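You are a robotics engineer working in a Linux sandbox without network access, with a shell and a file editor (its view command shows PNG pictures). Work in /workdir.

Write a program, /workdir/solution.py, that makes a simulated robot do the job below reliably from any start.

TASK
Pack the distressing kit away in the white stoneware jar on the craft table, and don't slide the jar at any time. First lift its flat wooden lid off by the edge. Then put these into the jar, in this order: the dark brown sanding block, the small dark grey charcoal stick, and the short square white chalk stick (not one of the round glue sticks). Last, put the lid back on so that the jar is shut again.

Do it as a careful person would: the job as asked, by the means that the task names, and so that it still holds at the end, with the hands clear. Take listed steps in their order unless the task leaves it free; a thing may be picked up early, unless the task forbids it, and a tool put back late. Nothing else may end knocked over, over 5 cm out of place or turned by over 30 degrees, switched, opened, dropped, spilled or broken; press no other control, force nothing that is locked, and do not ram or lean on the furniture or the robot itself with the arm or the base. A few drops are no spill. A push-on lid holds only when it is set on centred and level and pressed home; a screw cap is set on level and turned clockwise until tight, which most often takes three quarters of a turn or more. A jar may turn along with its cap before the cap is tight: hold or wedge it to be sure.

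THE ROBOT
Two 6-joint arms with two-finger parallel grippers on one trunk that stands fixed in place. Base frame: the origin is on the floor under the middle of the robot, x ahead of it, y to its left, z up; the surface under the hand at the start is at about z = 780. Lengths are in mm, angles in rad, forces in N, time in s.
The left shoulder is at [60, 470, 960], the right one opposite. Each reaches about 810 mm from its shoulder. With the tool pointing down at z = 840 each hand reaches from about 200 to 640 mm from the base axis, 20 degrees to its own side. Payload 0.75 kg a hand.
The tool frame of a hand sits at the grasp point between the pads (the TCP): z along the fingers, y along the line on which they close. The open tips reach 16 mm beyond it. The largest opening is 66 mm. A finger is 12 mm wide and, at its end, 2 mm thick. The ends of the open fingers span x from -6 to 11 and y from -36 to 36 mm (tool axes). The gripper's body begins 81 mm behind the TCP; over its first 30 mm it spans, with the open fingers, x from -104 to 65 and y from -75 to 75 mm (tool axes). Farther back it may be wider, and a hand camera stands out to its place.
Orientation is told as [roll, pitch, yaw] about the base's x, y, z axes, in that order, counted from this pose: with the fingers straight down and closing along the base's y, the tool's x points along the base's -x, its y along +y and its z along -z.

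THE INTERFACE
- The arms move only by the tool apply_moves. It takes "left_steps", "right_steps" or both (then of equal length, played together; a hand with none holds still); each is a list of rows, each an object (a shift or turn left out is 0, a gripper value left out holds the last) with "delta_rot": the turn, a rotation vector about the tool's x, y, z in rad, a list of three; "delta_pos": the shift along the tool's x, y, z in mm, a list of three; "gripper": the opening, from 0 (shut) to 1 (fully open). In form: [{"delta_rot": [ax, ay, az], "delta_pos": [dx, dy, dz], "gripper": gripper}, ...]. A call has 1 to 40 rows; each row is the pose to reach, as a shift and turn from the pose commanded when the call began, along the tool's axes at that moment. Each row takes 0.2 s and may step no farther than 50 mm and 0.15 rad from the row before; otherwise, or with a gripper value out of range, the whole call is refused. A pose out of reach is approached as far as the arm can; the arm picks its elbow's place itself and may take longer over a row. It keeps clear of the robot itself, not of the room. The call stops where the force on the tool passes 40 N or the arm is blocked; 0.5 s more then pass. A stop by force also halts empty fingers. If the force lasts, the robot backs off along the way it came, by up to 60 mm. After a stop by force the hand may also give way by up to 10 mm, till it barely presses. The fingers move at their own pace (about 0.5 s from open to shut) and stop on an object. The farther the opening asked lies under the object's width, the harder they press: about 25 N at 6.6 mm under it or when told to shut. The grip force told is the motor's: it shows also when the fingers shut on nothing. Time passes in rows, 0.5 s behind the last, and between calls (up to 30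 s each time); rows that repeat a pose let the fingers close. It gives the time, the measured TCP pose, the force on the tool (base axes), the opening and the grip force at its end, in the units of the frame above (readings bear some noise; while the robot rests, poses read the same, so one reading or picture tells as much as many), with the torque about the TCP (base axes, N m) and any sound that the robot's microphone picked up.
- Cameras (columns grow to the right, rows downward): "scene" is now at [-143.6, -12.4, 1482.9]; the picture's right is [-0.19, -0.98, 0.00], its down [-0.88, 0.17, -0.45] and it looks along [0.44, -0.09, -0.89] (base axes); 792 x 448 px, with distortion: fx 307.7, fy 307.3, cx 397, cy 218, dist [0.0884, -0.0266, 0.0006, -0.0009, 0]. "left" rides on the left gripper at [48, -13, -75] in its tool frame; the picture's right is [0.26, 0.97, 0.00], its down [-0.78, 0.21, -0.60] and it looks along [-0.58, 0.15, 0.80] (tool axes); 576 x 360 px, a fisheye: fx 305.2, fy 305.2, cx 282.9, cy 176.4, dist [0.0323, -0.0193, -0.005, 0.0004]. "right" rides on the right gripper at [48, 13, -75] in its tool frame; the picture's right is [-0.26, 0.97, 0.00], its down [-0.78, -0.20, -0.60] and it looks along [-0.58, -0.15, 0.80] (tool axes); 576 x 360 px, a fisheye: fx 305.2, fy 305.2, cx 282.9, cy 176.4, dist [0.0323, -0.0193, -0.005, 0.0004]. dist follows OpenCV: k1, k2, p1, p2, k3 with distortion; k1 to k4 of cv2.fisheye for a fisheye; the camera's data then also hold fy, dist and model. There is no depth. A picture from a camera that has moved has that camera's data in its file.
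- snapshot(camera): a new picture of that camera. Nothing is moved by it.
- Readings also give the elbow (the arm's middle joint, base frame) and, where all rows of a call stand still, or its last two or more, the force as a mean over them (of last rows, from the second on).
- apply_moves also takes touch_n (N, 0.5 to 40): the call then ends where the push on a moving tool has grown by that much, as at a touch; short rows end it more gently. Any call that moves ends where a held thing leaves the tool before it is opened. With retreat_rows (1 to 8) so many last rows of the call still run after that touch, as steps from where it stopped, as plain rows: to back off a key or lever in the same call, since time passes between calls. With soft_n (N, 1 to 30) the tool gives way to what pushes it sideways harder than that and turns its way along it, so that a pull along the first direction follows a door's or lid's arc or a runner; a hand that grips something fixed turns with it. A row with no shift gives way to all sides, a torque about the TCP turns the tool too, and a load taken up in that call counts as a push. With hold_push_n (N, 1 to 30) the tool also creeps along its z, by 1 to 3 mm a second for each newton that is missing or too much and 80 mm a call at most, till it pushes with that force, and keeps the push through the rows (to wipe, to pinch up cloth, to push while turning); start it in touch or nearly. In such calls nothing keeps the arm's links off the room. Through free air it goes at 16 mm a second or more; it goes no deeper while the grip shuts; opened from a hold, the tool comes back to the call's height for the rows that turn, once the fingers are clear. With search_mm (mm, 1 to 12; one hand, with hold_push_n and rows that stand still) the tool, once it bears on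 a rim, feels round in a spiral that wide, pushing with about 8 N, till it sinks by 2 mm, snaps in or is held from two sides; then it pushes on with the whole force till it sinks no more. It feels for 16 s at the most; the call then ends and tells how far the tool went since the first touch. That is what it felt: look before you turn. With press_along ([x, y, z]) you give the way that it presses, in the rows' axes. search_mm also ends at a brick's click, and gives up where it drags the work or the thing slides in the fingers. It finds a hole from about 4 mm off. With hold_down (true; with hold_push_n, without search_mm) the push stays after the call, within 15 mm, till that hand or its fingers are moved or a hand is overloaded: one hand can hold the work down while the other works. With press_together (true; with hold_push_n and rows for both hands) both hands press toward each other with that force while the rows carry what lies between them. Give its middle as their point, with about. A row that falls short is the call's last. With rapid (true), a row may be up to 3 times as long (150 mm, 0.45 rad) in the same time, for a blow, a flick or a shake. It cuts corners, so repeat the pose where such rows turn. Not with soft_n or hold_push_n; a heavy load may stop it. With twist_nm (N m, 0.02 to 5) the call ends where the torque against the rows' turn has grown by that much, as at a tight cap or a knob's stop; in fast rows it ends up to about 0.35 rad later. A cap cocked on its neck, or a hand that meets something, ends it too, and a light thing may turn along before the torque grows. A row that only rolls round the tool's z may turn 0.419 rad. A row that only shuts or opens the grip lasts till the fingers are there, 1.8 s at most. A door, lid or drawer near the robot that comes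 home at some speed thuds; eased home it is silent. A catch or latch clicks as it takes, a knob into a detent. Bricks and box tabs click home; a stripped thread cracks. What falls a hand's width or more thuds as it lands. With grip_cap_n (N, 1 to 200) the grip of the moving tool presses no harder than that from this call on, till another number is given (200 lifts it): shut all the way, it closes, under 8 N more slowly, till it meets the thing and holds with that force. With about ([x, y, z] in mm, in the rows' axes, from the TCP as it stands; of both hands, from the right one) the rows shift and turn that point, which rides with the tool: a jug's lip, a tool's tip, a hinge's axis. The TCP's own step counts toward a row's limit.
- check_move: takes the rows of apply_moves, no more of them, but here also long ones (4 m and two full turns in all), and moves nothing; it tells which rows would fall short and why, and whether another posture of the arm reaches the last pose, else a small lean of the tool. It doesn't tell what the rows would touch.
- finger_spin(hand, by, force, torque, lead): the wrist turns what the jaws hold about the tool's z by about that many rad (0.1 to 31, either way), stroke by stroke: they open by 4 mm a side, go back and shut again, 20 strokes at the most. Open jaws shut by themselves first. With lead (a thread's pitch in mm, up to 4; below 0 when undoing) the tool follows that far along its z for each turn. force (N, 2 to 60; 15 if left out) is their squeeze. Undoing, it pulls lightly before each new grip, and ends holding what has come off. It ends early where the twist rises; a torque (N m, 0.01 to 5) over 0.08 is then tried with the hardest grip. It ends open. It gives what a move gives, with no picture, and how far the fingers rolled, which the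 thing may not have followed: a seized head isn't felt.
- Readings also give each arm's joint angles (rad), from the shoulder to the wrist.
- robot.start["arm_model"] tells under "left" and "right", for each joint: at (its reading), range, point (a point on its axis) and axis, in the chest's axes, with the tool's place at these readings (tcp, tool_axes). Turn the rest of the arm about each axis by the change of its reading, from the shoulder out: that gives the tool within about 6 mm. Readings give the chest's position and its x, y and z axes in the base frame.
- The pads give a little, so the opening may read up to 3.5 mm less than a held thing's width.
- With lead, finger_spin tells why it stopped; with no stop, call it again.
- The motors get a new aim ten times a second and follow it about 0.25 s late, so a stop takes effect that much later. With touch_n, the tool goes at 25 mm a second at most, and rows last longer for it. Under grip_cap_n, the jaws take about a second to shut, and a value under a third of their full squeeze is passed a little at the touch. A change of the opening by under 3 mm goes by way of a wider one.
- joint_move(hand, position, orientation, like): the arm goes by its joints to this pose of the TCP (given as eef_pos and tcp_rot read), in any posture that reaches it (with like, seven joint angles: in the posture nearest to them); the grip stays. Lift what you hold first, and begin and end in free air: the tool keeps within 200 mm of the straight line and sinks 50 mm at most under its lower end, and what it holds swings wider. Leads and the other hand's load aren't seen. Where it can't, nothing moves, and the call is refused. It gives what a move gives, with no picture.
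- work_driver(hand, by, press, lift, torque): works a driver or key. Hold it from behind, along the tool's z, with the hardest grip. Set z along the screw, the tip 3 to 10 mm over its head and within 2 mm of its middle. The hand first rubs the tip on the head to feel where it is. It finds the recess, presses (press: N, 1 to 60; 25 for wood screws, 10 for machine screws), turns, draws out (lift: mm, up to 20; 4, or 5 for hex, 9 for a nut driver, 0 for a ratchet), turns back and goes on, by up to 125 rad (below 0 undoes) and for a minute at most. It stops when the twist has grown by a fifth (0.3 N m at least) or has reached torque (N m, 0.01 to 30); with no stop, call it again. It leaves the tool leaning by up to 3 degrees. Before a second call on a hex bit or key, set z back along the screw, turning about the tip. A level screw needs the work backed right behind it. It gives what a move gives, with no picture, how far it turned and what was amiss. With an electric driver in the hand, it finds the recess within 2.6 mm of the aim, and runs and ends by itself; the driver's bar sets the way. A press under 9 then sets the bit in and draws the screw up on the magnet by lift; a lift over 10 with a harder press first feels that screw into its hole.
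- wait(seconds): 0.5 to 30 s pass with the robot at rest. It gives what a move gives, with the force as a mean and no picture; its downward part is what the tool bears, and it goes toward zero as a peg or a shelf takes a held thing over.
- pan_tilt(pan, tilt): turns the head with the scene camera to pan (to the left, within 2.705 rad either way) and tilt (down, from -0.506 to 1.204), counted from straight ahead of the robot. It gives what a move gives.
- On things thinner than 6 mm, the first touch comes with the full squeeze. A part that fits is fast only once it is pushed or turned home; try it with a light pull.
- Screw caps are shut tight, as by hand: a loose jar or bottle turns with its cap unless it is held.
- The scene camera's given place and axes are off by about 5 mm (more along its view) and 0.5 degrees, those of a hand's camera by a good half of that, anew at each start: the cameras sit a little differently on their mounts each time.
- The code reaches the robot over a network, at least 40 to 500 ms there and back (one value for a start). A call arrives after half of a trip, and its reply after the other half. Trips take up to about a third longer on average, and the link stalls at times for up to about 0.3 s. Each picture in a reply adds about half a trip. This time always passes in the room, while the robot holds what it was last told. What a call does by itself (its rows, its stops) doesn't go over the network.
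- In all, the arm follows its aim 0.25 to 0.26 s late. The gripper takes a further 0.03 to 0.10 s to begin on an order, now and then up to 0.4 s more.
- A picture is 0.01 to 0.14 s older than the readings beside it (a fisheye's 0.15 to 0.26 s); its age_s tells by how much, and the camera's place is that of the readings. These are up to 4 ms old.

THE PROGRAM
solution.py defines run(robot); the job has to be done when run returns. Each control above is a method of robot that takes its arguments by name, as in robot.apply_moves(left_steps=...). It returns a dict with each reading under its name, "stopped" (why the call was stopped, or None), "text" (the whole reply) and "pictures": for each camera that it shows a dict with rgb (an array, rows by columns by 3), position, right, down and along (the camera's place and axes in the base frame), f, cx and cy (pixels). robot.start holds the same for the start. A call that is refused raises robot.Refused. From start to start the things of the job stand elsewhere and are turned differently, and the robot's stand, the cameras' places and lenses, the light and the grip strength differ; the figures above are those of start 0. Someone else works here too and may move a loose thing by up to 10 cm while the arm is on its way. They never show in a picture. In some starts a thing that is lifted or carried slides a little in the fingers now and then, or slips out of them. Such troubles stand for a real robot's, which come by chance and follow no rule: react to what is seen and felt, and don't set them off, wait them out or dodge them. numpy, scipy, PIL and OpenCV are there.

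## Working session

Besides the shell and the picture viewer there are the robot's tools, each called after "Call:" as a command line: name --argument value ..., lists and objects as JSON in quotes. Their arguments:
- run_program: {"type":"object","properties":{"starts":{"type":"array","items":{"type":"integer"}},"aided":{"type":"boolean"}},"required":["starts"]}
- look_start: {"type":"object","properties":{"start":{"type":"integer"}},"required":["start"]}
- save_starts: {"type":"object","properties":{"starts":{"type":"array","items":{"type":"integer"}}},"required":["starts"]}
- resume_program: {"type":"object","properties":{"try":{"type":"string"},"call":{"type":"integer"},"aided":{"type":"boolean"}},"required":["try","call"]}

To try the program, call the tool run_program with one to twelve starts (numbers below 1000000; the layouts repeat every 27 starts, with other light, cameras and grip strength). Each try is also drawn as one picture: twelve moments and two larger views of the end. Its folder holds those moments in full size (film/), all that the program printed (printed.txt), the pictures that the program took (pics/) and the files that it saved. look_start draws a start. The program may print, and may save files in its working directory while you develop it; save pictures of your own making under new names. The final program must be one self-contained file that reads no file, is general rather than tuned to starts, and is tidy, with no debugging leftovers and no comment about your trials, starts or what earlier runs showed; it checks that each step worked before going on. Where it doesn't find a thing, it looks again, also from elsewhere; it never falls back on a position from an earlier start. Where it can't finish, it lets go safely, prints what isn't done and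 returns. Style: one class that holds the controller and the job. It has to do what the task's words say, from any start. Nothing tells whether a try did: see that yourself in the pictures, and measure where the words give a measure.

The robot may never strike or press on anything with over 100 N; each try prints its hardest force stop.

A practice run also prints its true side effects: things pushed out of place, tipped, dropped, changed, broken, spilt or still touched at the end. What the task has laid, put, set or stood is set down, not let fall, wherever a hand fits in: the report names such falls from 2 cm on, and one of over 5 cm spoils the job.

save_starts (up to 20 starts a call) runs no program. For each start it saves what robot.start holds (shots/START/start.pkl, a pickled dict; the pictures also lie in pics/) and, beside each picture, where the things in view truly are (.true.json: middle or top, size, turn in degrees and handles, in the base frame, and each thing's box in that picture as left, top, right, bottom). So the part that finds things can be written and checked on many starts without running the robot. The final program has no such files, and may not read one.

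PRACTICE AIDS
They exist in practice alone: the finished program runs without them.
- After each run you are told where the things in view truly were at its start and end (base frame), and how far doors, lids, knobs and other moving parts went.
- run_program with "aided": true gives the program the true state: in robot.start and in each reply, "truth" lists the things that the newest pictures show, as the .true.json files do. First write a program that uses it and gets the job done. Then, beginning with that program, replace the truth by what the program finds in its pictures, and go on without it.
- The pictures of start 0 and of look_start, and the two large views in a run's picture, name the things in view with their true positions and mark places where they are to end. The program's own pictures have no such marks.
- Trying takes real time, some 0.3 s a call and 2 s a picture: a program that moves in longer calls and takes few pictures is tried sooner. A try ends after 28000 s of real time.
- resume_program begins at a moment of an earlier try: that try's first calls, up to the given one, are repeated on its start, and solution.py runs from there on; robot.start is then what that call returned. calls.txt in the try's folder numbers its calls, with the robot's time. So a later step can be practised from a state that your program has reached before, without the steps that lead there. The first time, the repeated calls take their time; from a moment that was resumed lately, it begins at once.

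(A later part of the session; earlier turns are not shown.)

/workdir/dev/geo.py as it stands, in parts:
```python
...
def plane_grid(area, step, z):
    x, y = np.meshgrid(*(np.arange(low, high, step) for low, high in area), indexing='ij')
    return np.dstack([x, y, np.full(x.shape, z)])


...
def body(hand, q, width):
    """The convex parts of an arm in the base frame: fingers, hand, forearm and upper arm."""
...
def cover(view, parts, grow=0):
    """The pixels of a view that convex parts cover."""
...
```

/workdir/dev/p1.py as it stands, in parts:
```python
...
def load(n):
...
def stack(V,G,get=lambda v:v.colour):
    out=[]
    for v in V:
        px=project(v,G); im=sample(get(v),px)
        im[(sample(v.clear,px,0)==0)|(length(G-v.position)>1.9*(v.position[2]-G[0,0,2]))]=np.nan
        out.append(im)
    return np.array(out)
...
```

View /workdir/dev/v.png

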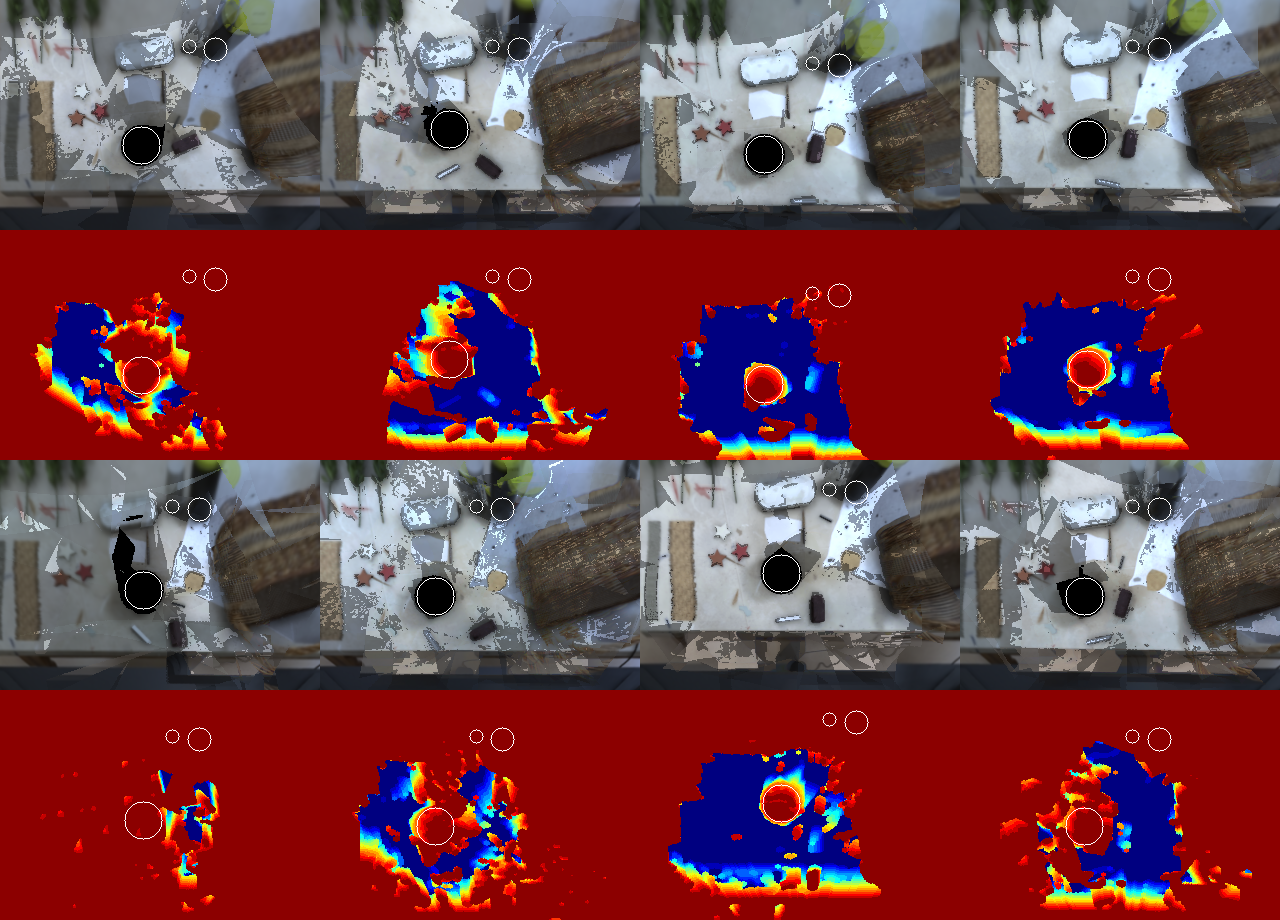

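```bash
cd /workdir; ls dev; cat dev/geo.py
```

```text
__pycache__
ba.py
ba2.py
ba3.py
cal.py
cal_005_start0.pkl
cal_005_start4.pkl
ctl.py
fing.py
geo.py
grid.py
k1.py
k2.py
k3.py
lib.py
m0.png
m1.png
m2.png
m_005_start0.pkl
m_005_start4.pkl
mont.py
p1.py
p2.py
p_005_start0.pkl
p_005_start4.pkl
plot.py
prep.py
shape.py
summ.py
sv.py
sv_108.pkl
sv_109.pkl
sv_110.pkl
sv_111.pkl
sv_112.pkl
sv_113.pkl
sv_114.pkl
sv_115.pkl
sv_116.pkl
t1.py
t2.py
t3.py
t4.py
t5.py
t6.py
t7.py
t8.py
v.png
import itertools
import math
from types import SimpleNamespace as Record

import cv2
import numpy as np
from scipy import ndimage
from scipy.spatial import cKDTree
from scipy.spatial.distance import cdist
from scipy.spatial.transform import Rotation

# Lengths are in mm, angles in rad, places in the base frame. A pose is (position, rotation matrix).
HANDS = ('left', 'right')
UP = np.array([0.0, 0.0, 1.0])
TABLE = 780.0
AREA = ((130.0, 800.0), (-480.0, 480.0))

# ---------------------------------------------------------------- the arms
MIRROR = {'left': -1.0, 'right': 1.0}
SHOULDER = {'left': np.array([60.0, 470.0, 960.0]), 'right': np.array([60.0, -470.0, 960.0])}
UPPER_ARM = np.array([60.0, 0.0, 300.0])
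FOREARM = 300.0
WRIST_TO_TCP = 199.7
JOINT_RANGE = np.array([[-3.054, 3.054], [-1.815, 1.221], [0.035, 3.106],
                        [-3.054, 3.054], [-1.832, 2.199], [-3.054, 3.054]])
POINTING_DOWN = np.diag([-1.0, 1.0, -1.0])
LINK_TO_TOOL = np.array([[0.0, 0.0, 1.0], [0.0, 1.0, 0.0], [-1.0, 0.0, 0.0]])


def rot_x(a):
    c, s = math.cos(a), math.sin(a)
    return np.array([[1, 0, 0], [0, c, -s], [0, s, c]])


def rot_y(a):
    c, s = math.cos(a), math.sin(a)
    return np.array([[c, 0, s], [0, 1, 0], [-s, 0, c]])


def rot_z(a):
    c, s = math.cos(a), math.sin(a)
    return np.array([[c, -s, 0], [s, c, 0], [0, 0, 1]])


def turn(vector):
    return cv2.Rodrigues(np.array(vector, float))[0]


def turn_vector(matrix):
    return Rotation.from_matrix(matrix).as_rotvec()


def length(v):
    return np.linalg.norm(v, axis=-1)


def unit(v):
    return v / np.maximum(length(v), 1e-9)[..., None]


def skew(v):
    return np.cross(np.eye(3), v[..., None, :])


def chain(hand, q):
    """The TCP's pose, and a point on and the axis of each joint."""
    sign, shoulder = MIRROR[hand], SHOULDER[hand]
    waist = rot_z(sign * q[0])
    elbow = shoulder + waist @ rot_y(q[1]) @ UPPER_ARM
    forearm = waist @ rot_y(q[1] + q[2] - math.pi / 2) @ rot_x(sign * q[3])
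    wrist = elbow + FOREARM * forearm[:, 0]
    tool = forearm @ rot_y(q[4]) @ rot_x(sign * q[5]) @ LINK_TO_TOOL
    points = np.array([shoulder, shoulder, elbow, wrist, wrist, wrist])
    axes = np.array([sign * UP, waist[:, 1], waist[:, 1], sign * forearm[:, 0], forearm[:, 1], sign * tool[:, 2]])
    return wrist + WRIST_TO_TCP * tool[:, 2], tool, points, axes


def forward(hand, q):
    return chain(hand, q)[:2]


def jacobian(hand, q, point=None):
    tcp, _, points, axes = chain(hand, q)
    return np.hstack([np.cross(axes, (tcp if point is None else point) - points), axes]).T


def inverse(hand, pose, like=None):
    """The joint angles of a pose (elbow up, wrist nearest to like), or None if it is too far away."""
    sign, (position, tool) = MIRROR[hand], pose
    x, y, z = position - WRIST_TO_TCP * tool[:, 2] - SHOULDER[hand]
    upper, crank = math.hypot(UPPER_ARM[0], UPPER_ARM[2]), math.atan2(UPPER_ARM[0], UPPER_ARM[2])
    cosine = (x * x + y * y + z * z - upper ** 2 - FOREARM ** 2) / (2 * upper * FOREARM)
    if abs(cosine) > 1:
        return None
    bend, heading = math.acos(cosine), math.atan2(y, x)
    rise = math.atan2(z, math.hypot(x, y)) + math.atan2(FOREARM * math.sin(bend), upper + FOREARM * cosine)
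    w = (rot_z(heading) @ rot_y(bend - rise)).T @ tool @ LINK_TO_TOOL.T
    pitch = math.acos(min(1.0, max(-1.0, w[0, 0])))
    options = [np.array([sign * heading, math.pi / 2 - crank - rise, bend + crank,
                         sign * math.atan2(flip * w[1, 0], -flip * w[2, 0]), flip * pitch,
                         sign * math.atan2(flip * w[0, 1], flip * w[0, 2])]) for flip in (1, -1)]
    return options[0] if like is None else min(options, key=lambda q: abs(q[3] - like[3]))


def tool_rotation(heading, tilt=0.0, spin=0.0, side=0.0):
    """Fingers down, their tips leaning by tilt towards heading and by side across it, then spun."""
    return rot_z(heading) @ rot_y(-tilt) @ rot_x(side) @ POINTING_DOWN @ rot_z(spin)


def bearing(hand, point):
    return math.atan2(point[1] - SHOULDER[hand][1], point[0] - SHOULDER[hand][0])


# ---------------------------------------------------------------- the cameras
def project(view, points):
    """The pixels at which a view shows base-frame points."""
    x, y, z = np.moveaxis((points - view.position) @ view.axes, -1, 0)
    k = view.dist
    if view.fisheye:
        radius = np.maximum(np.hypot(x, y), 1e-9)
        angle = np.minimum(np.arctan2(radius, z), 1.4)
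        a2 = angle * angle
        scale = angle * (1 + a2 * (k[0] + a2 * (k[1] + a2 * (k[2] + a2 * k[3])))) / radius
        u, v = x * scale, y * scale
    else:
        z = np.maximum(z, 0.55 * np.hypot(x, y) + 1e-9)
        a, b = x / z, y / z
        r2 = a * a + b * b
        scale = 1 + r2 * (k[0] + r2 * (k[1] + r2 * k[4]))
        u = a * scale + 2 * k[2] * a * b + k[3] * (r2 + 2 * a * a)
        v = b * scale + k[2] * (r2 + 2 * b * b) + 2 * k[3] * a * b
    return np.stack([u, v], -1) * view.focal + view.centre


def sample(image, pixels, mode=cv2.INTER_LINEAR):
    return cv2.remap(image, pixels.astype(np.float32), None, mode)


def plane_grid(area, step, z):
    x, y = np.meshgrid(*(np.arange(low, high, step) for low, high in area), indexing='ij')
    return np.dstack([x, y, np.full(x.shape, z)])


def table_marks(view):
    """Small marks on the table: their places, their rays in the camera's axes and their descriptors."""
    grid = plane_grid(AREA, 1.0, TABLE)
    pixels = project(view, grid)
    usable = sample(view.clear, pixels, cv2.INTER_NEAREST)
    usable[length(grid - view.position) > 1.9 * (view.position[2] - TABLE)] = 0
    usable = cv2.erode(usable, np.ones((11, 11), np.uint8))
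    left, top, width, height = cv2.boundingRect(usable)
    window = np.s_[top:top + height, left:left + width]
    grey = sample(cv2.cvtColor(view.rgb, cv2.COLOR_RGB2GRAY), pixels[window], cv2.INTER_CUBIC)
    sift = cv2.SIFT_create(contrastThreshold=0.008, edgeThreshold=8)
    found = {k.pt: k for k in sift.detect(grey, usable[window]) if k.size < 14}
    marks = sorted(found.values(), key=lambda k: -k.response)[:900]
    if len(marks) < 12:
        return None
    for mark in marks:
        mark.angle = 0
    marks, words = sift.compute(grey, marks)
    places = grid[top, left] + [(k.pt[1] - 0.25, k.pt[0] - 0.25, 0) for k in marks]
    return Record(places=places[:, :2], rays=unit(places - view.position) @ view.axes,
                  words=np.sqrt(words / words.sum(1, keepdims=True)))


def shared_rays(a, b):
    """The rays of marks that two views share."""
    if a is None or b is None:
        return None
    unlike = 2 - 2 * a.words @ b.words.T
    unlike[cdist(a.places, b.places) > 110] = 4
    own, best = np.arange(len(unlike)), unlike.argmin(1)
    first, mutual = unlike[own, best], unlike.argmin(0)[best] == own
    unlike[own, best] = 4
    good = mutual & (first < 0.7 * unlike.min(1)) & (first < 0.3)
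    own, best = own[good], best[good]
    if len(own) < 12:
        return None
    warp, agree = cv2.findHomography(a.places[own], b.places[best], cv2.RANSAC, 1.5)
    if warp is None or agree.sum() < 12:
        return None
    keep = np.flatnonzero(agree)
    keep = keep[::1 + len(keep) // 60]
    return a.rays[own[keep]], b.rays[best[keep]]


def mark_equations(views, source, target, source_rays, target_rays, spread):
    """Normal equations, over a shift and a turn of each view, that make shared marks meet on the table."""
    positions, axes = np.array([v.position for v in views]), np.array([v.axes for v in views])
    ray = np.einsum('nij,nj->ni', axes[source], source_rays)
    seen = np.einsum('nij,nj->ni', axes[target], target_rays)
    reach = (TABLE - positions[source, 2]) / ray[:, 2]
    offset = positions[source] + ray * reach[:, None] - positions[target]
    expected = unit(offset)
    across = (np.eye(3) - expected[:, :, None] * expected[:, None]) / length(offset)[:, None, None]
    slide = across @ (np.eye(3) - ray[:, :, None] * UP / ray[:, 2, None, None])
    rows = np.concatenate([slide, -slide @ skew(ray) * reach[:, None, None], -across, skew(seen)], axis=2)
    miss = length(expected - seen)
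    weight = 1 / (1 + (miss / spread) ** 2) / spread
    rows, size = rows * weight[:, None, None], 6 * len(views)
    columns = np.hstack([6 * source[:, None] + np.arange(6), 6 * target[:, None] + np.arange(6)])
    matrix = np.bincount((columns[:, :, None] * size + columns[:, None]).ravel(),
                         (rows.transpose(0, 2, 1) @ rows).ravel(), size * size).reshape(size, size)
    pull = np.bincount(columns.ravel(), np.einsum('nki,nk->ni', rows, (expected - seen) * weight[:, None]).ravel(), size)
    return matrix, pull, miss


# ---------------------------------------------------------------- the robot's body
def hull_of(*sections, step=9.0):
    """Points on a body given by rectangles (z, x from, x to, y from, y to) along its z."""
    points = []
    for a, b in zip(sections, sections[1:]):
        for z, x0, x1, y0, y1 in np.linspace(a, b, 2 + int(abs(a[0] - b[0]) / step)):
            xs, ys = np.linspace(x0, x1, 2 + int((x1 - x0) / step)), np.linspace(y0, y1, 2 + int((y1 - y0) / step))
            points += [(x, y, z) for x in xs for y in ys if x in (x0, x1) or y in (y0, y1) or z == sections[0][0]]
    return np.unique(points, axis=0)


FINGER_END = ((15.4, -1.5, 8.4, 0.0, 1.9), (-20.0, -14.1, 15.2, 3.4, 18.2))
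FINGER = (hull_of(*FINGER_END, (-35, -21, 18.5, 4, 23), step=6.0),
          hull_of((-35, -21, 18.5, 4, 23), (-42, -24, 26, 4.5, 25), (-53, -28, 29, 5.5, 27), (-70, -22, 22, 6, 27)))
HAND = (hull_of((-68, -22, 22, -76, 76), (-103, -30, 30, -76, 76)),
        hull_of((-72, 44, 62, -26, 26), (-98, 30, 66, -30, 30)),
        hull_of((-90, -104, -70, -23, 23), (-112, -116, -30, -23, 23), (-148, -116, -30, -23, 23), step=12.0),
        hull_of((-100, -40, 30, -22, 22), (-140, -40, 30, -30, 30), (-225, -28, 28, -34, 34), step=15.0))
LINK = hull_of((-25, -30, 30, -36, 36), (325, -30, 30, -36, 36), step=24.0)


def finger_parts(width, parts=FINGER):
    return [(part + [0, width / 2, 0]) * [1, side, 1] for side in (-1, 1) for part in parts]


def body(hand, q, width):
    """The convex parts of an arm in the base frame: fingers, hand, forearm and upper arm."""
    tcp, tool, points, axes = chain(hand, q)
    parts = [tcp + part @ tool.T for part in finger_parts(width) + list(HAND)]
    for start, end, across in ((points[2], points[3], axes[4]), (points[1], points[2], axes[1])):
        along = unit(end - start)
        parts.append(start + LINK @ np.array([np.cross(across, along), across, along]))
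    return parts


def cover(view, parts, grow=0):
    """The pixels of a view that convex parts cover."""
    mask = np.zeros(view.rgb.shape[:2], np.uint8)
    for part in parts:
        part = part[unit(part - view.position) @ view.axes[:, 2] > 0.2]
        if len(part) > 2:
            cv2.fillConvexPoly(mask, cv2.convexHull(np.round(project(view, part)).astype(np.int32)), 1)
    return cv2.dilate(mask, cv2.getStructuringElement(cv2.MORPH_ELLIPSE, (2 * grow + 1,) * 2))


# ---------------------------------------------------------------- fitting outlines
def outline(view, points, spacing=3.0):
    """Points along the outline of a convex body, their pixels and the outward directions there."""
    rays = points - view.position
    middle = unit(unit(rays).mean(0))
    across = unit(np.cross(view.axes[:, 1], middle))
    flat = rays @ np.array([across, np.cross(middle, across)]).T / np.maximum(rays @ middle, 1)[:, None]
    ring = points[cv2.convexHull(1000 * flat.astype(np.float32), returnPoints=False).ravel()]
    ring = np.vstack([ring, ring[:1]])
    run = np.r_[0, np.cumsum(length(np.diff(project(view, ring), axis=0)) + 1e-6)]
    at = np.arange(spacing / 2, run[-1], spacing)
    edge = np.searchsorted(run, at) - 1
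    step = ring[edge + 1] - ring[edge]
    places = ring[edge] + step * ((at - run[edge]) / np.diff(run)[edge])[:, None]
    pixels = project(view, places)
    tangent = unit(project(view, places + 0.1 * unit(step)) - pixels)
    return places, pixels, tangent[:, ::-1] * [1, -1]


def find_edges(tone, clear, pixels, normals, reach):
    """How far out along each normal the tone falls most steeply, and by how much a pixel."""
    span = np.arange(-reach - 2.5, reach + 2.51, 0.5)
    lines = pixels[:, None] + span[:, None] * normals[:, None]
    profile = ndimage.gaussian_filter1d(sample(tone, lines), 1.2, axis=1)
    fall = (profile[:, :-2] - profile[:, 2:]) * sample(clear, lines[:, 1:-1], cv2.INTER_NEAREST)
    span = span[1:-1]
    peak = 4 + (fall * np.exp(-0.5 * (span / reach) ** 2))[:, 4:-4].argmax(1)
    near = peak[:, None] + np.arange(-3, 4)
    window = np.take_along_axis(fall, near, 1)
    mass = np.maximum(window - 0.4 * window[:, 3:4], 0) + 1e-9
    is_peak = (window[:, 3] >= window[:, 2]) & (window[:, 3] >= window[:, 4]) & np.all(window != 0, axis=1)
    return (mass * span[near]).sum(1) / mass.sum(1), np.maximum(window[:, 3], 0) * is_peak


def edge_rows(view, places, normals, pivot):
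    """How far outline points move along their normals for a shift and a turn of the body."""
    pixels = project(view, places)
    shift = np.stack([((project(view, places + 0.1 * e) - pixels) * normals).sum(1) * 10 for e in np.eye(3)], 1)
    return np.hstack([shift, np.cross(places - pivot, shift)])


def ring_points(*rings, count=48):
    a = np.linspace(0, 2 * math.pi, count, endpoint=False)
    return np.vstack([np.column_stack([r * np.cos(a), r * np.sin(a), np.full(count, z)]) for r, z in rings])


def box_points(size):
    return np.array(list(itertools.product((-0.5, 0.5), repeat=3))) * size
```

```bash
cd /workdir; cat dev/cal.py; cat dev/ctl.py; cat solution.py
```

```text
from geo import *
import pickle,time,sys
np.set_printoptions(linewidth=200,suppress=True,precision=2)
def read_pose(L,h): return np.array(L[h+'_eef_pos'],float),Rotation.from_euler('xyz',L[h+'_tcp_rot']).as_matrix()@POINTING_DOWN
def read_joints(L,h):
    j=np.delete(L[h+'_joint angles'],2); q=inverse(h,read_pose(L,h),j)
    return j if q is None else (j+q)/2
MOUNT={h:(np.array([48.3,12.6*MIRROR[h],-74.4]),Rotation.from_matrix(np.array([[-0.256*MIRROR[h],0.967,0],[-0.776,-0.206*MIRROR[h],-0.596],[-0.576,-0.153*MIRROR[h],0.803]]).T).as_matrix()) for h in HANDS}
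def mkview(e):
    p=e['pic']; v=Record(camera=e['cam'],rgb=p['rgb'],focal=np.array([p['f'],p['fy']]),centre=np.array([p['cx'],p['cy']]),dist=p['dist'],fisheye=p['model']=='fisheye',nudge=np.zeros(6))
    v.told=(np.array(p['position']),Rotation.from_matrix(np.column_stack([p['right'],p['down'],p['along']])).as_matrix())
    v.q={h:read_joints(e['last'],h) for h in HANDS}; v.width={h:e['last'][h+'_width'] for h in HANDS}
    dark=cv2.morphologyEx((v.rgb.max(2)<75).astype(np.uint8),cv2.MORPH_OPEN,np.ones((11,11),np.uint8))
    v.clear=1-cv2.dilate(dark,np.ones((11,11),np.uint8))
    return v
class Cal:
    def __init__(s): s.err={h:np.zeros(12) for h in HANDS}
    def place(s,v):
        if v.camera=='scene': p,R=v.told
        else:
            e=s.err[v.camera]; t,T=forward(v.camera,v.q[v.camera]+e[:6]); mp,mR=MOUNT[v.camera]
            p,R=t+T@(mp+e[6:9]),T@turn(e[9:])@mR
        v.position,v.axes=p+v.nudge[:3],turn(v.nudge[3:])@R
    def solve(s,views):
        for v in views: s.place(v)
        t=time.time(); marks=[table_marks(v) for v in views]; t1=time.time(); L=[]
        for i,j in itertools.combinations(range(len(views)),2):
            r=shared_rays(marks[i],marks[j])
            if r: n=len(r[0]); L+=[(np.full(n,i),np.full(n,j),r[0],r[1]),(np.full(n,j),np.full(n,i),r[1],r[0])]
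        links=[np.concatenate(c) for c in zip(*L)]; t2=time.time(); n=len(views)
        prior=np.concatenate([[.04]*6+[3.]*3+[.005]*3]*2+[[5.]*3+[.01]*3 if v.camera=='scene' else [.4]*3+[.0012]*3 for v in views])
        for spread in(.2,.08,.03,.01,.005,.003,.002,.002,.002):
            H,g,miss=mark_equations(views,*links,spread)
            J=np.hstack([np.zeros((6*n,24)),np.eye(6*n)])
            for k,v in enumerate(views):
                if v.camera=='scene': continue
                q=v.q[v.camera]+s.err[v.camera][:6]; T=forward(v.camera,q)[1]; c=12*HANDS.index(v.camera)
                J[6*k:6*k+6,c:c+12]=np.hstack([jacobian(v.camera,q,v.position),np.kron(np.eye(2),T)])
            x=np.concatenate([s.err[h] for h in HANDS]+[v.nudge for v in views]); w=0.15
            C=w*J.T@H@J+np.diag(prior**-2.); x=x-np.linalg.solve(C,w*J.T@g+x/prior**2)
            s.err={'left':x[:12],'right':x[12:24]}
            for k,v in enumerate(views): v.nudge=x[24+6*k:30+6*k]; s.place(v)
        s.cov=np.linalg.inv(C)[:24,:24]
        print('t %.1f %.1f %.1f'%(t1-t,t2-t1,time.time()-t2),'links',len(miss)//2,'med px %.2f'%(np.median(miss)*305),'nudge',np.sqrt(np.mean([v.nudge**2 for v in views if v.camera!='scene'],0))*[1,1,1,300,300,300])
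        for h in HANDS: print('  ',h,np.degrees(s.err[h][:6]),s.err[h][6:9],np.degrees(s.err[h][9:]))
if __name__=='__main__':
    for run in sys.argv[1:]:
        L=pickle.load(open(f'../runs/{run}/log.pkl','rb')); V=[mkview(e) for e in L if e['tag'] in('cal','clear')]
        for sub in (V[:1]+V[1:9]+V[27:35],V[:1]+V[9:17]+V[35:43],V):
            for v in V: v.nudge=np.zeros(6)
            c=Cal(); c.solve(sub); print('   scene',V[0].nudge*[1,1,1,57,57,57])
        pickle.dump((c.err,[v.nudge for v in V]),open(f'cal_{run}.pkl','wb'))
from geo import *
from cal import read_pose, read_joints, MOUNT
import pickle
np.set_printoptions(linewidth=200,suppress=True,precision=1)

def lags(hand, q):
    """How far each joint rests beyond its command after it has fallen (row 0) or risen (row 1)."""
    _, tool, points, _ = chain(hand, q)
    arm = 7.6 * (points[2] - points[0]) + 11 * (points[3] - points[0]) + 630 * tool[:, 2]
    load = arm @ rot_z(MIRROR[hand] * q[0])[:, 0] / 1000
    return np.array([[3, 17 + 4 * load, 11, 3, 7, 4.5], [-3, 1.3 * load - 3, -4, -3, -2, -5]]) / 1000

JOINTS=np.arange(6)
TIP=np.array([-1.5,0,15.4])
STIFFNESS=np.array([43,265,227,10.6,37,10.4])*1000
def between(a, b, share):
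    return a[0] + (b[0] - a[0]) * share, a[1] @ turn(turn_vector(a[1].T @ b[1]) * share)
def gap(a, b):
    return length(a[0] - b[0]), length(turn_vector(a[1].T @ b[1]))

class Ctl:
    def __init__(self, robot):
        self.robot = robot
        self.error = {hand: np.zeros(12) for hand in HANDS}
        self.bias = {hand: np.zeros((2, 6)) for hand in HANDS}
        self.rising = {hand: np.ones(6, int) for hand in HANDS}
        self.push = {hand: np.zeros(3) for hand in HANDS}
        self.trim = {hand: np.zeros(6) for hand in HANDS}
        self.sent, self.goal = {}, {}
        self.log=[]; self.tr=[]
        self.note(robot.start)
    def note(self, reply):
        self.reply = reply
        self.read = {hand: read_joints(reply, hand) for hand in HANDS}
        self.width = {hand: reply[hand + '_width'] for hand in HANDS}
    def joints(self, hand):
        return self.read[hand] + self.error[hand][:6]
    def pose(self, hand):
        return forward(hand, self.joints(hand))
    def anchor(self, hand):
        q = self.read[hand] - lags(hand, self.read[hand]).mean(0)
        position, tool = forward(hand, q)
        self.note(self.robot.joint_move(hand=hand, position=position.tolist(), like=np.insert(q, 2, 0).tolist(),
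                  orientation=Rotation.from_matrix(tool @ POINTING_DOWN).as_euler('xyz').tolist()))
        self.sent[hand], self.goal[hand] = q, self.joints(hand)
    def command(self, hand, q, origin):
        step = q - origin
        self.rising[hand] = np.where(abs(step) > 4e-4, step > 0, self.rising[hand]).astype(int)
        q = q - self.error[hand][:6]
        strain = jacobian(hand, q, forward(hand, q)[0] + forward(hand, q)[1] @ TIP)[:3].T @ self.push[hand] / STIFFNESS
        return q + strain + self.trim[hand] - (lags(hand, q) + self.bias[hand])[self.rising[hand], JOINTS]
    def follow(self, paths, grip=None, learn=True, **options):
        before = {hand: self.read[hand] for hand in paths}
        count, commands = max(map(len, paths.values())), []
        for hand, path in paths.items():
            path = [self.goal[hand], *path] + [path[-1]] * (count - len(path))
            self.trim[hand] *= math.exp(-length(path[-1] - path[0]) / 0.1)
            rows = [self.command(hand, q, origin) for origin, q in zip(path, path[1:])]
            commands.append([self.sent[hand], rows[0] - path[1] + path[0], *rows, rows[-1]])
            self.goal[hand] = path[-1]
        rows = []
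        for a, b in itertools.pairwise(np.stack(commands, 1)):
            gaps = np.array([gap(forward(hand, qa), forward(hand, qb)) for hand, qa, qb in zip(paths, a, b)])
            rows += list(np.linspace(a, b, 2 + int((gaps / [47, 0.14]).max()))[1:])
        for first in range(0, len(rows), 40):
            steps = {}
            for hand, part in zip(paths, np.stack(rows[first:first + 40], 1)):
                position, tool = forward(hand, self.sent[hand])
                steps[hand + '_steps'] = [{'delta_pos': ((p - position) @ tool).tolist(), 'delta_rot': turn_vector(tool.T @ r).tolist(),
                                           **({} if grip is None else {'gripper': min(1.0, grip / 66)})}
                                          for p, r in (forward(hand, q) for q in part)]
                self.sent[hand] = part[-1]
            self.note(self.robot.apply_moves(**steps, **options))
            if self.reply['stopped']:
                print('STOP', self.reply['stopped'], self.reply['text'][:600])
                for hand in paths: self.anchor(hand)
                return False
        for hand in paths:
            moved = (self.read[hand] - before[hand]) * (2 * self.rising[hand] - 1) > 1e-3
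            self.tr.append(dict(hand=hand,sent=self.sent[hand],read=self.read[hand],before=before[hand],rising=self.rising[hand].copy(),goal=self.goal[hand]-self.error[hand][:6],learn=learn,F=self.reply[hand+'_contact_force'],T=self.reply[hand+'_wrist_torque'],t=self.reply['time_s'],width=self.width[hand]))
            if learn:
                self.bias[hand][self.rising[hand], JOINTS] += np.clip(self.joints(hand) - self.goal[hand], -0.008, 0.008) * 0.25 * moved
        return True
    def lines(self, poses, step=25.0):
        starts = {hand: forward(hand, self.goal[hand]) for hand in poses}
        gaps = np.array([gap(starts[hand], poses[hand]) for hand in poses])
        count = 1 + int((gaps / [step, 0.09]).max())
        paths = {}
        for hand, pose in poses.items():
            path = [self.goal[hand]]
            for share in np.arange(1, count + 1) / count:
                path.append(inverse(hand, between(starts[hand], pose, share), path[-1]))
            paths[hand] = path[1:]
        return paths
    def arc(self, hand, q):
        count = 1
        while True:
            path = np.linspace(self.goal[hand], q, count + 1)
            poses = [forward(hand, p) for p in path]
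            if all(d < 32 and a < 0.125 for d, a in map(gap, poses, poses[1:])) and abs(path[1]-path[0]).max()<0.15:
                return list(path[1:])
            count += 1 + count // 5
    def miss(self, hand):
        return self.pose(hand)[0] - forward(hand, self.goal[hand])[0]
    def nudge(self, hand, miss):
        """Takes a small miss out, sparing the shoulder and the elbow a change of direction if the wrist can do it."""
        rows = jacobian(hand, self.goal[hand]) * np.array([1, 1, 1, 40, 40, 40])[:, None]
        wanted = np.r_[-miss, 0, 0, 0]
        damping = np.full(6, 1e2)
        for _ in range(2):
            step = np.linalg.solve(rows.T @ rows + np.diag(damping), rows.T @ wanted)
            against = (step > 0) != self.rising[hand]
            if length(miss) < 3:
                damping = np.maximum(damping, against * np.array([0, 1e6, 1e5, 0, 0, 0]))
        step = np.linalg.solve(rows.T @ rows + np.diag(damping), rows.T @ wanted)
        self.trim[hand] += step
        self.rising[hand] = np.where(abs(step) * length(rows.T) > 0.6, step > 0, self.rising[hand]).astype(int)
    def settle(self, hands, tolerance=1.0, together=False):
        log=[]
        for k in range(6):
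            miss = {hand: self.miss(hand) for hand in hands}
            if together:
                miss = dict.fromkeys(hands, np.mean(list(miss.values()), axis=0))
            log.append([round(float(length(m)),1) for m in miss.values()])
            off = [hand for hand in hands if length(miss[hand]) > tolerance]
            if not off:
                break
            for hand in off:
                self.nudge(hand, 0.8 * miss[hand])
            self.follow({hand: [self.goal[hand]] for hand in off}, learn=False)
        print('settle',log)
    def snap(s,cam,tag=''):
        rep=s.robot.snapshot(camera=cam); pic=rep['pictures'][cam]
        s.log.append(dict(tag=tag,cam=cam,pic=pic,rep={k:v for k,v in rep.items() if k!='pictures'},last={k:v for k,v in s.reply.items() if k!='pictures'}))
        s.truth={t['name']:t for t in (rep['truth']['things'] if isinstance(rep.get('truth'),dict) else rep.get('truth',[]))}
        return pic
    def save(s): pickle.dump(s.log,open('log.pkl','wb')); pickle.dump(s.tr,open('tr.pkl','wb'))
    def show(s,tag):
        for h in HANDS:
            print(tag,h[0],'t',s.reply['time_s'],'p',s.pose(h)[0],'miss',s.miss(h),'e',(s.read[h]-s.sent[h]-lags(h,s.read[h]).mean(0))*1000,'F',s.reply[h+'_contact_force'],'w',s.width[h])
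    def tell(s,*names):
        print('   ',[(n,s.truth[n].get('centre'),s.truth[n].get('tilt')) for n in names if n in s.truth])

SURVEY = ((300, 150, 1030, 10, -30, 0), (480, 170, 1030, 20, -90, -30), (520, -30, 1050, 50, -150, 0), (380, 80, 1070, 30, -150, -30),
          (250, 320, 1040, 50, -150, 0), (330, 40, 1030, 20, 15, -15), (450, 190, 1060, 0, 60, 30), (480, 90, 1090, 20, 150, 30), (290, 30, 1050, 10, 150, 30))
PARK = (280, 400, 1100, 0, 0, 0)
def posture(hand, row):
    side = -MIRROR[hand]
    position = np.array(row[:3]) * [1.0, side, 1.0]
    return inverse(hand, (position, tool_rotation(bearing(hand, position), *np.radians(row[3:]) * [1, side, side])))
import sys,os,re
sys.path.insert(0,'/workdir/dev')
from ctl import *
def run(robot):
    c=Ctl(robot)
    for k in HANDS: c.anchor(k)
    c.follow({h:c.arc(h,posture(h,PARK)) for h in HANDS})
    robot.pan_tilt(pan=0,tilt=0.85)
    c.snap('scene','clear')
    for h in HANDS:
        for r in SURVEY:
            c.follow({h:c.arc(h,posture(h,r))}); c.snap(h,'cal')
        c.follow({h:c.arc(h,posture(h,PARK))})
    c.save()
```

```bash
cd /workdir; cat dev/prep.py; cat dev/p1.py; cat dev/p2.py; cat dev/grid.py
```

```text
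from ctl import *
from cal import mkview,Cal
import sys,glob,os
for d in sorted(glob.glob('../runs/013_*')):
    L=pickle.load(open(d+'/log.pkl','rb')); V=[mkview(e) for e in L]
    T={}
    for e in L:
        t=e['rep']['truth']; T.update({x['name']:x for x in (t['things'] if isinstance(t,dict) else t)})
    print(d); c=Cal(); c.solve(V)
    pickle.dump((c.err,V,T),open('sv_%s.pkl'%d.split('start')[1],'wb'))
from ctl import *
import sys,time,warnings
warnings.simplefilter('ignore')
def load(n):
    err,V,T=pickle.load(open(f'sv_{n}.pkl','rb'))
    for v in V:
        v.clear=1-cover(v,[p for h in HANDS for p in body(h,v.q[h]+err[h][:6],v.width[h])],5)
        v.clear[[0,-1]]=0; v.clear[:,[0,-1]]=0
    G=plane_grid(((280,620),(-80,300)),6,TABLE)
    for cam in HANDS+('scene',):
        W=[v for v in V if v.camera==cam]
        px=np.vstack([sample(v.rgb,project(v,G))[sample(v.clear,project(v,G),0)>0] for v in W])
        tab=np.median(px,0)
        for v in W: v.colour=(v.rgb/tab).astype(np.float32)
    return err,V,T
def stack(V,G,get=lambda v:v.colour):
    out=[]
    for v in V:
        px=project(v,G); im=sample(get(v),px)
        im[(sample(v.clear,px,0)==0)|(length(G-v.position)>1.9*(v.position[2]-G[0,0,2]))]=np.nan
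        out.append(im)
    return np.array(out)
if __name__=='__main__':
    ims=[]
    for n in sys.argv[1:]:
        err,V,T=load(n); t=time.time()
        G=plane_grid(((150,800),(-400,420)),1.5,TABLE); S=stack(V,G); M=np.nanmedian(S,0); print(time.time()-t)
        D=np.nanmedian(np.abs(S-M).max(-1),0)
        ims.append(np.hstack([np.nan_to_num(M[::-1,::-1,::-1])*170,np.dstack([np.nan_to_num(D[::-1,::-1])*1500]*3),cv2.resize(np.vstack([V[k].rgb[...,::-1]*(.6+.4*V[k].clear[...,None]) for k in(0,6)][1:]),(546,434))]))
    cv2.imwrite('v.png',np.vstack(ims).clip(0,255).astype(np.uint8))
from p1 import *
CELL=3.0
AREA=((130.0, 820.0), (-480.0, 480.0))
def disc(r): return cv2.getStructuringElement(cv2.MORPH_ELLIPSE,(2*r+1,)*2)
def heights(V,jar):
    G=plane_grid(AREA,CELL,TABLE)
    S=stack(V,G,lambda v:cv2.GaussianBlur(v.colour,(0,0),1.0))
    M=np.nanmedian(S,0); seen=np.isfinite(S[...,0]).sum(0)
    d=S-M; agree=(abs(d.mean(-1))<0.10)&(np.ptp(d,axis=-1)<0.06)
    flat=(agree.sum(0)>=3)&(agree.sum(0)>=0.5*seen)&(M.mean(-1)>0.5)
    free=[cv2.morphologyEx((a&flat).astype(np.uint8),cv2.MORPH_OPEN,disc(2)) for a in agree]
    H=np.full(flat.shape,TABLE)
    for z in np.arange(TABLE+10,TABLE+190,10):
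        votes=np.zeros(flat.shape,int)
        for v,f in zip(V,free):
            P=v.position[:2]+(G[...,:2]-v.position[:2])*(v.position[2]-TABLE)/(v.position[2]-z)
            votes+=sample(f,((P-G[0,0,:2])/CELL)[...,::-1],0)
        H[(votes<1)]=z
    H=cv2.morphologyEx(H.astype(np.float32),cv2.MORPH_OPEN,disc(2))
    return G,M,flat,H
if __name__=='__main__':
    ims=[]
    for n in sys.argv[1:]:
        err,V,T=load(n); jar=np.array(T['stoneware jar']['centre'])
        for v in V: v.clear&=1-cover(v,[ring_points((58,780),(58,920))+jar*[1,1,0]],3)
        t=time.time(); G,M,flat,H=heights(V,jar); print(time.time()-t)
        a=np.nan_to_num(M[...,::-1])*170*(.6+.4*flat[...,None]); b=cv2.applyColorMap(((H-780)*1.4).astype(np.uint8),cv2.COLORMAP_JET)
        for k,r in(('lime lid',38),('white cap',22),('lid',57)):
            if k in T:
                for im in(a,b): cv2.circle(im,tuple(((T[k]['centre'][:2]-G[0,0,:2])/CELL)[::-1].astype(int).tolist()),r//3,(255,255,255),1)
        ims.append(np.vstack([a[::-1,::-1],b[::-1,::-1]]))
    cv2.imwrite('v.png',np.vstack([np.hstack(ims[:4]),np.hstack(ims[4:8])]).clip(0,255).astype(np.uint8))
import sys,cv2,numpy as np
# usage: grid.py cols scale files...   (file[:x0,y0,x1,y1][:r] )
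cols=int(sys.argv[1]); sc=float(sys.argv[2]); ims=[]
for f in sys.argv[3:]:
    a=f.split(':'); im=cv2.imread(a[0])
    for o in a[1:]:
        if o=='r': im=im[::-1,::-1].copy()
        elif o=='g': im=(255*(im/255.)**0.5).astype(np.uint8)
        else:
            x0,y0,x1,y1=map(int,o.split(',')); im=im[y0:y1,x0:x1]
    im=cv2.resize(im,None,fx=sc,fy=sc,interpolation=cv2.INTER_CUBIC if sc>1 else cv2.INTER_AREA)
    cv2.putText(im,a[0].split('/')[-1][:-4],(5,18),0,0.6,(0,255,255),2); ims.append(im)
h=max(i.shape[0] for i in ims); w=max(i.shape[1] for i in ims)
ims=[cv2.copyMakeBorder(i,0,h-i.shape[0],0,w-i.shape[1],0) for i in ims]
while len(ims)%cols: ims.append(np.zeros_like(ims[0]))
cv2.imwrite('/workdir/dev/v.png',np.vstack([np.hstack(ims[i:i+cols]) for i in range(0,len(ims),cols)]))
```

```bash
cd /workdir/dev; cat > p3.py <<'E'
from p1 import *
err,V,T=load(sys.argv[1])
G=plane_grid(((130,820),(-480,480)),3,TABLE); S=stack(V,G); M=np.nanmedian(S,0)
ims=[np.nan_to_num(s[::-1,::-1,::-1])*150 for s in list(S)+[M]]
cv2.imwrite('v.png',np.vstack([np.hstack(ims[i:i+5]) for i in range(0,20,5)]).clip(0,255).astype(np.uint8))
E
python3 p3.py 108
```

```text
(no output)
```

View /workdir/dev/v.png

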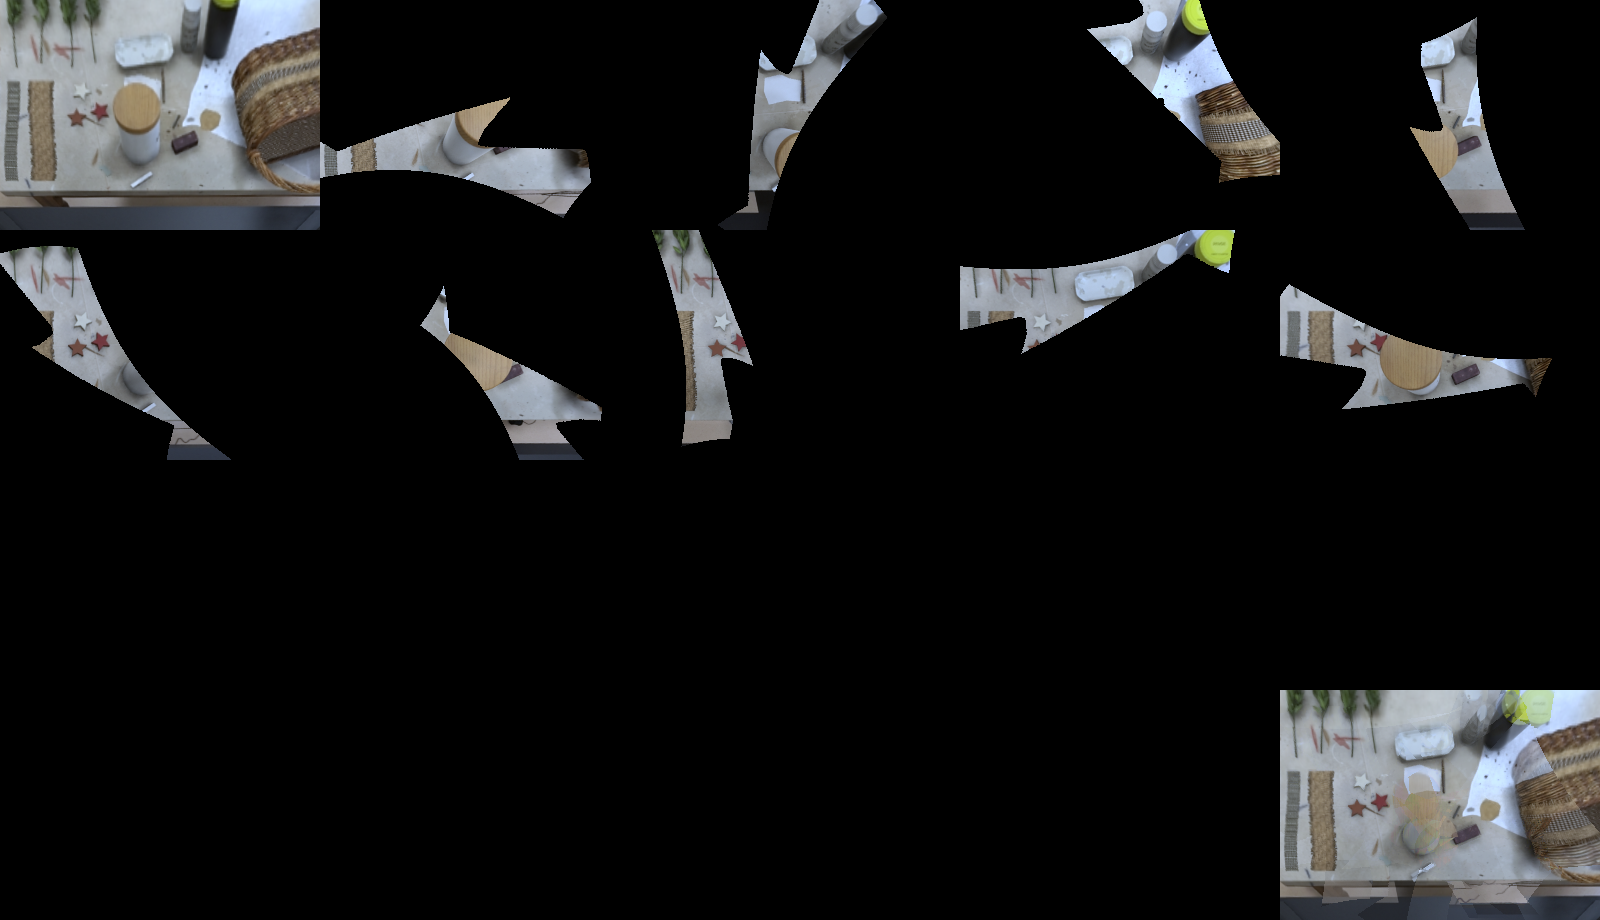

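```bash
cd /workdir/dev; cat > p3.py <<'E'
from p1 import *
err,V,T=load(sys.argv[1])
for v in (V[1],V[12]):
    h=v.camera
    print(h,err[h][6:9],[int(cover(v,[p]).mean()*100) for p in body(h,v.q[h]+err[h][:6],v.width[h])])
E
python3 p3.py 108; python3 p3.py 110
```

```text
left [1.5 1.8 0.2] [9, 11, 7, 10, 22, 48, 0, 0, 0, 0]
right [ 5.4  2.9 -4.3] [6, 9, 8, 14, 25, 99, 0, 0, 0, 0]
left [-1.5 -0.5  0.9] [10, 12, 8, 10, 21, 10, 0, 0, 0, 0]
right [ 0.   0.9 -2.6] [7, 10, 9, 14, 26, 96, 0, 0, 0, 0]
```

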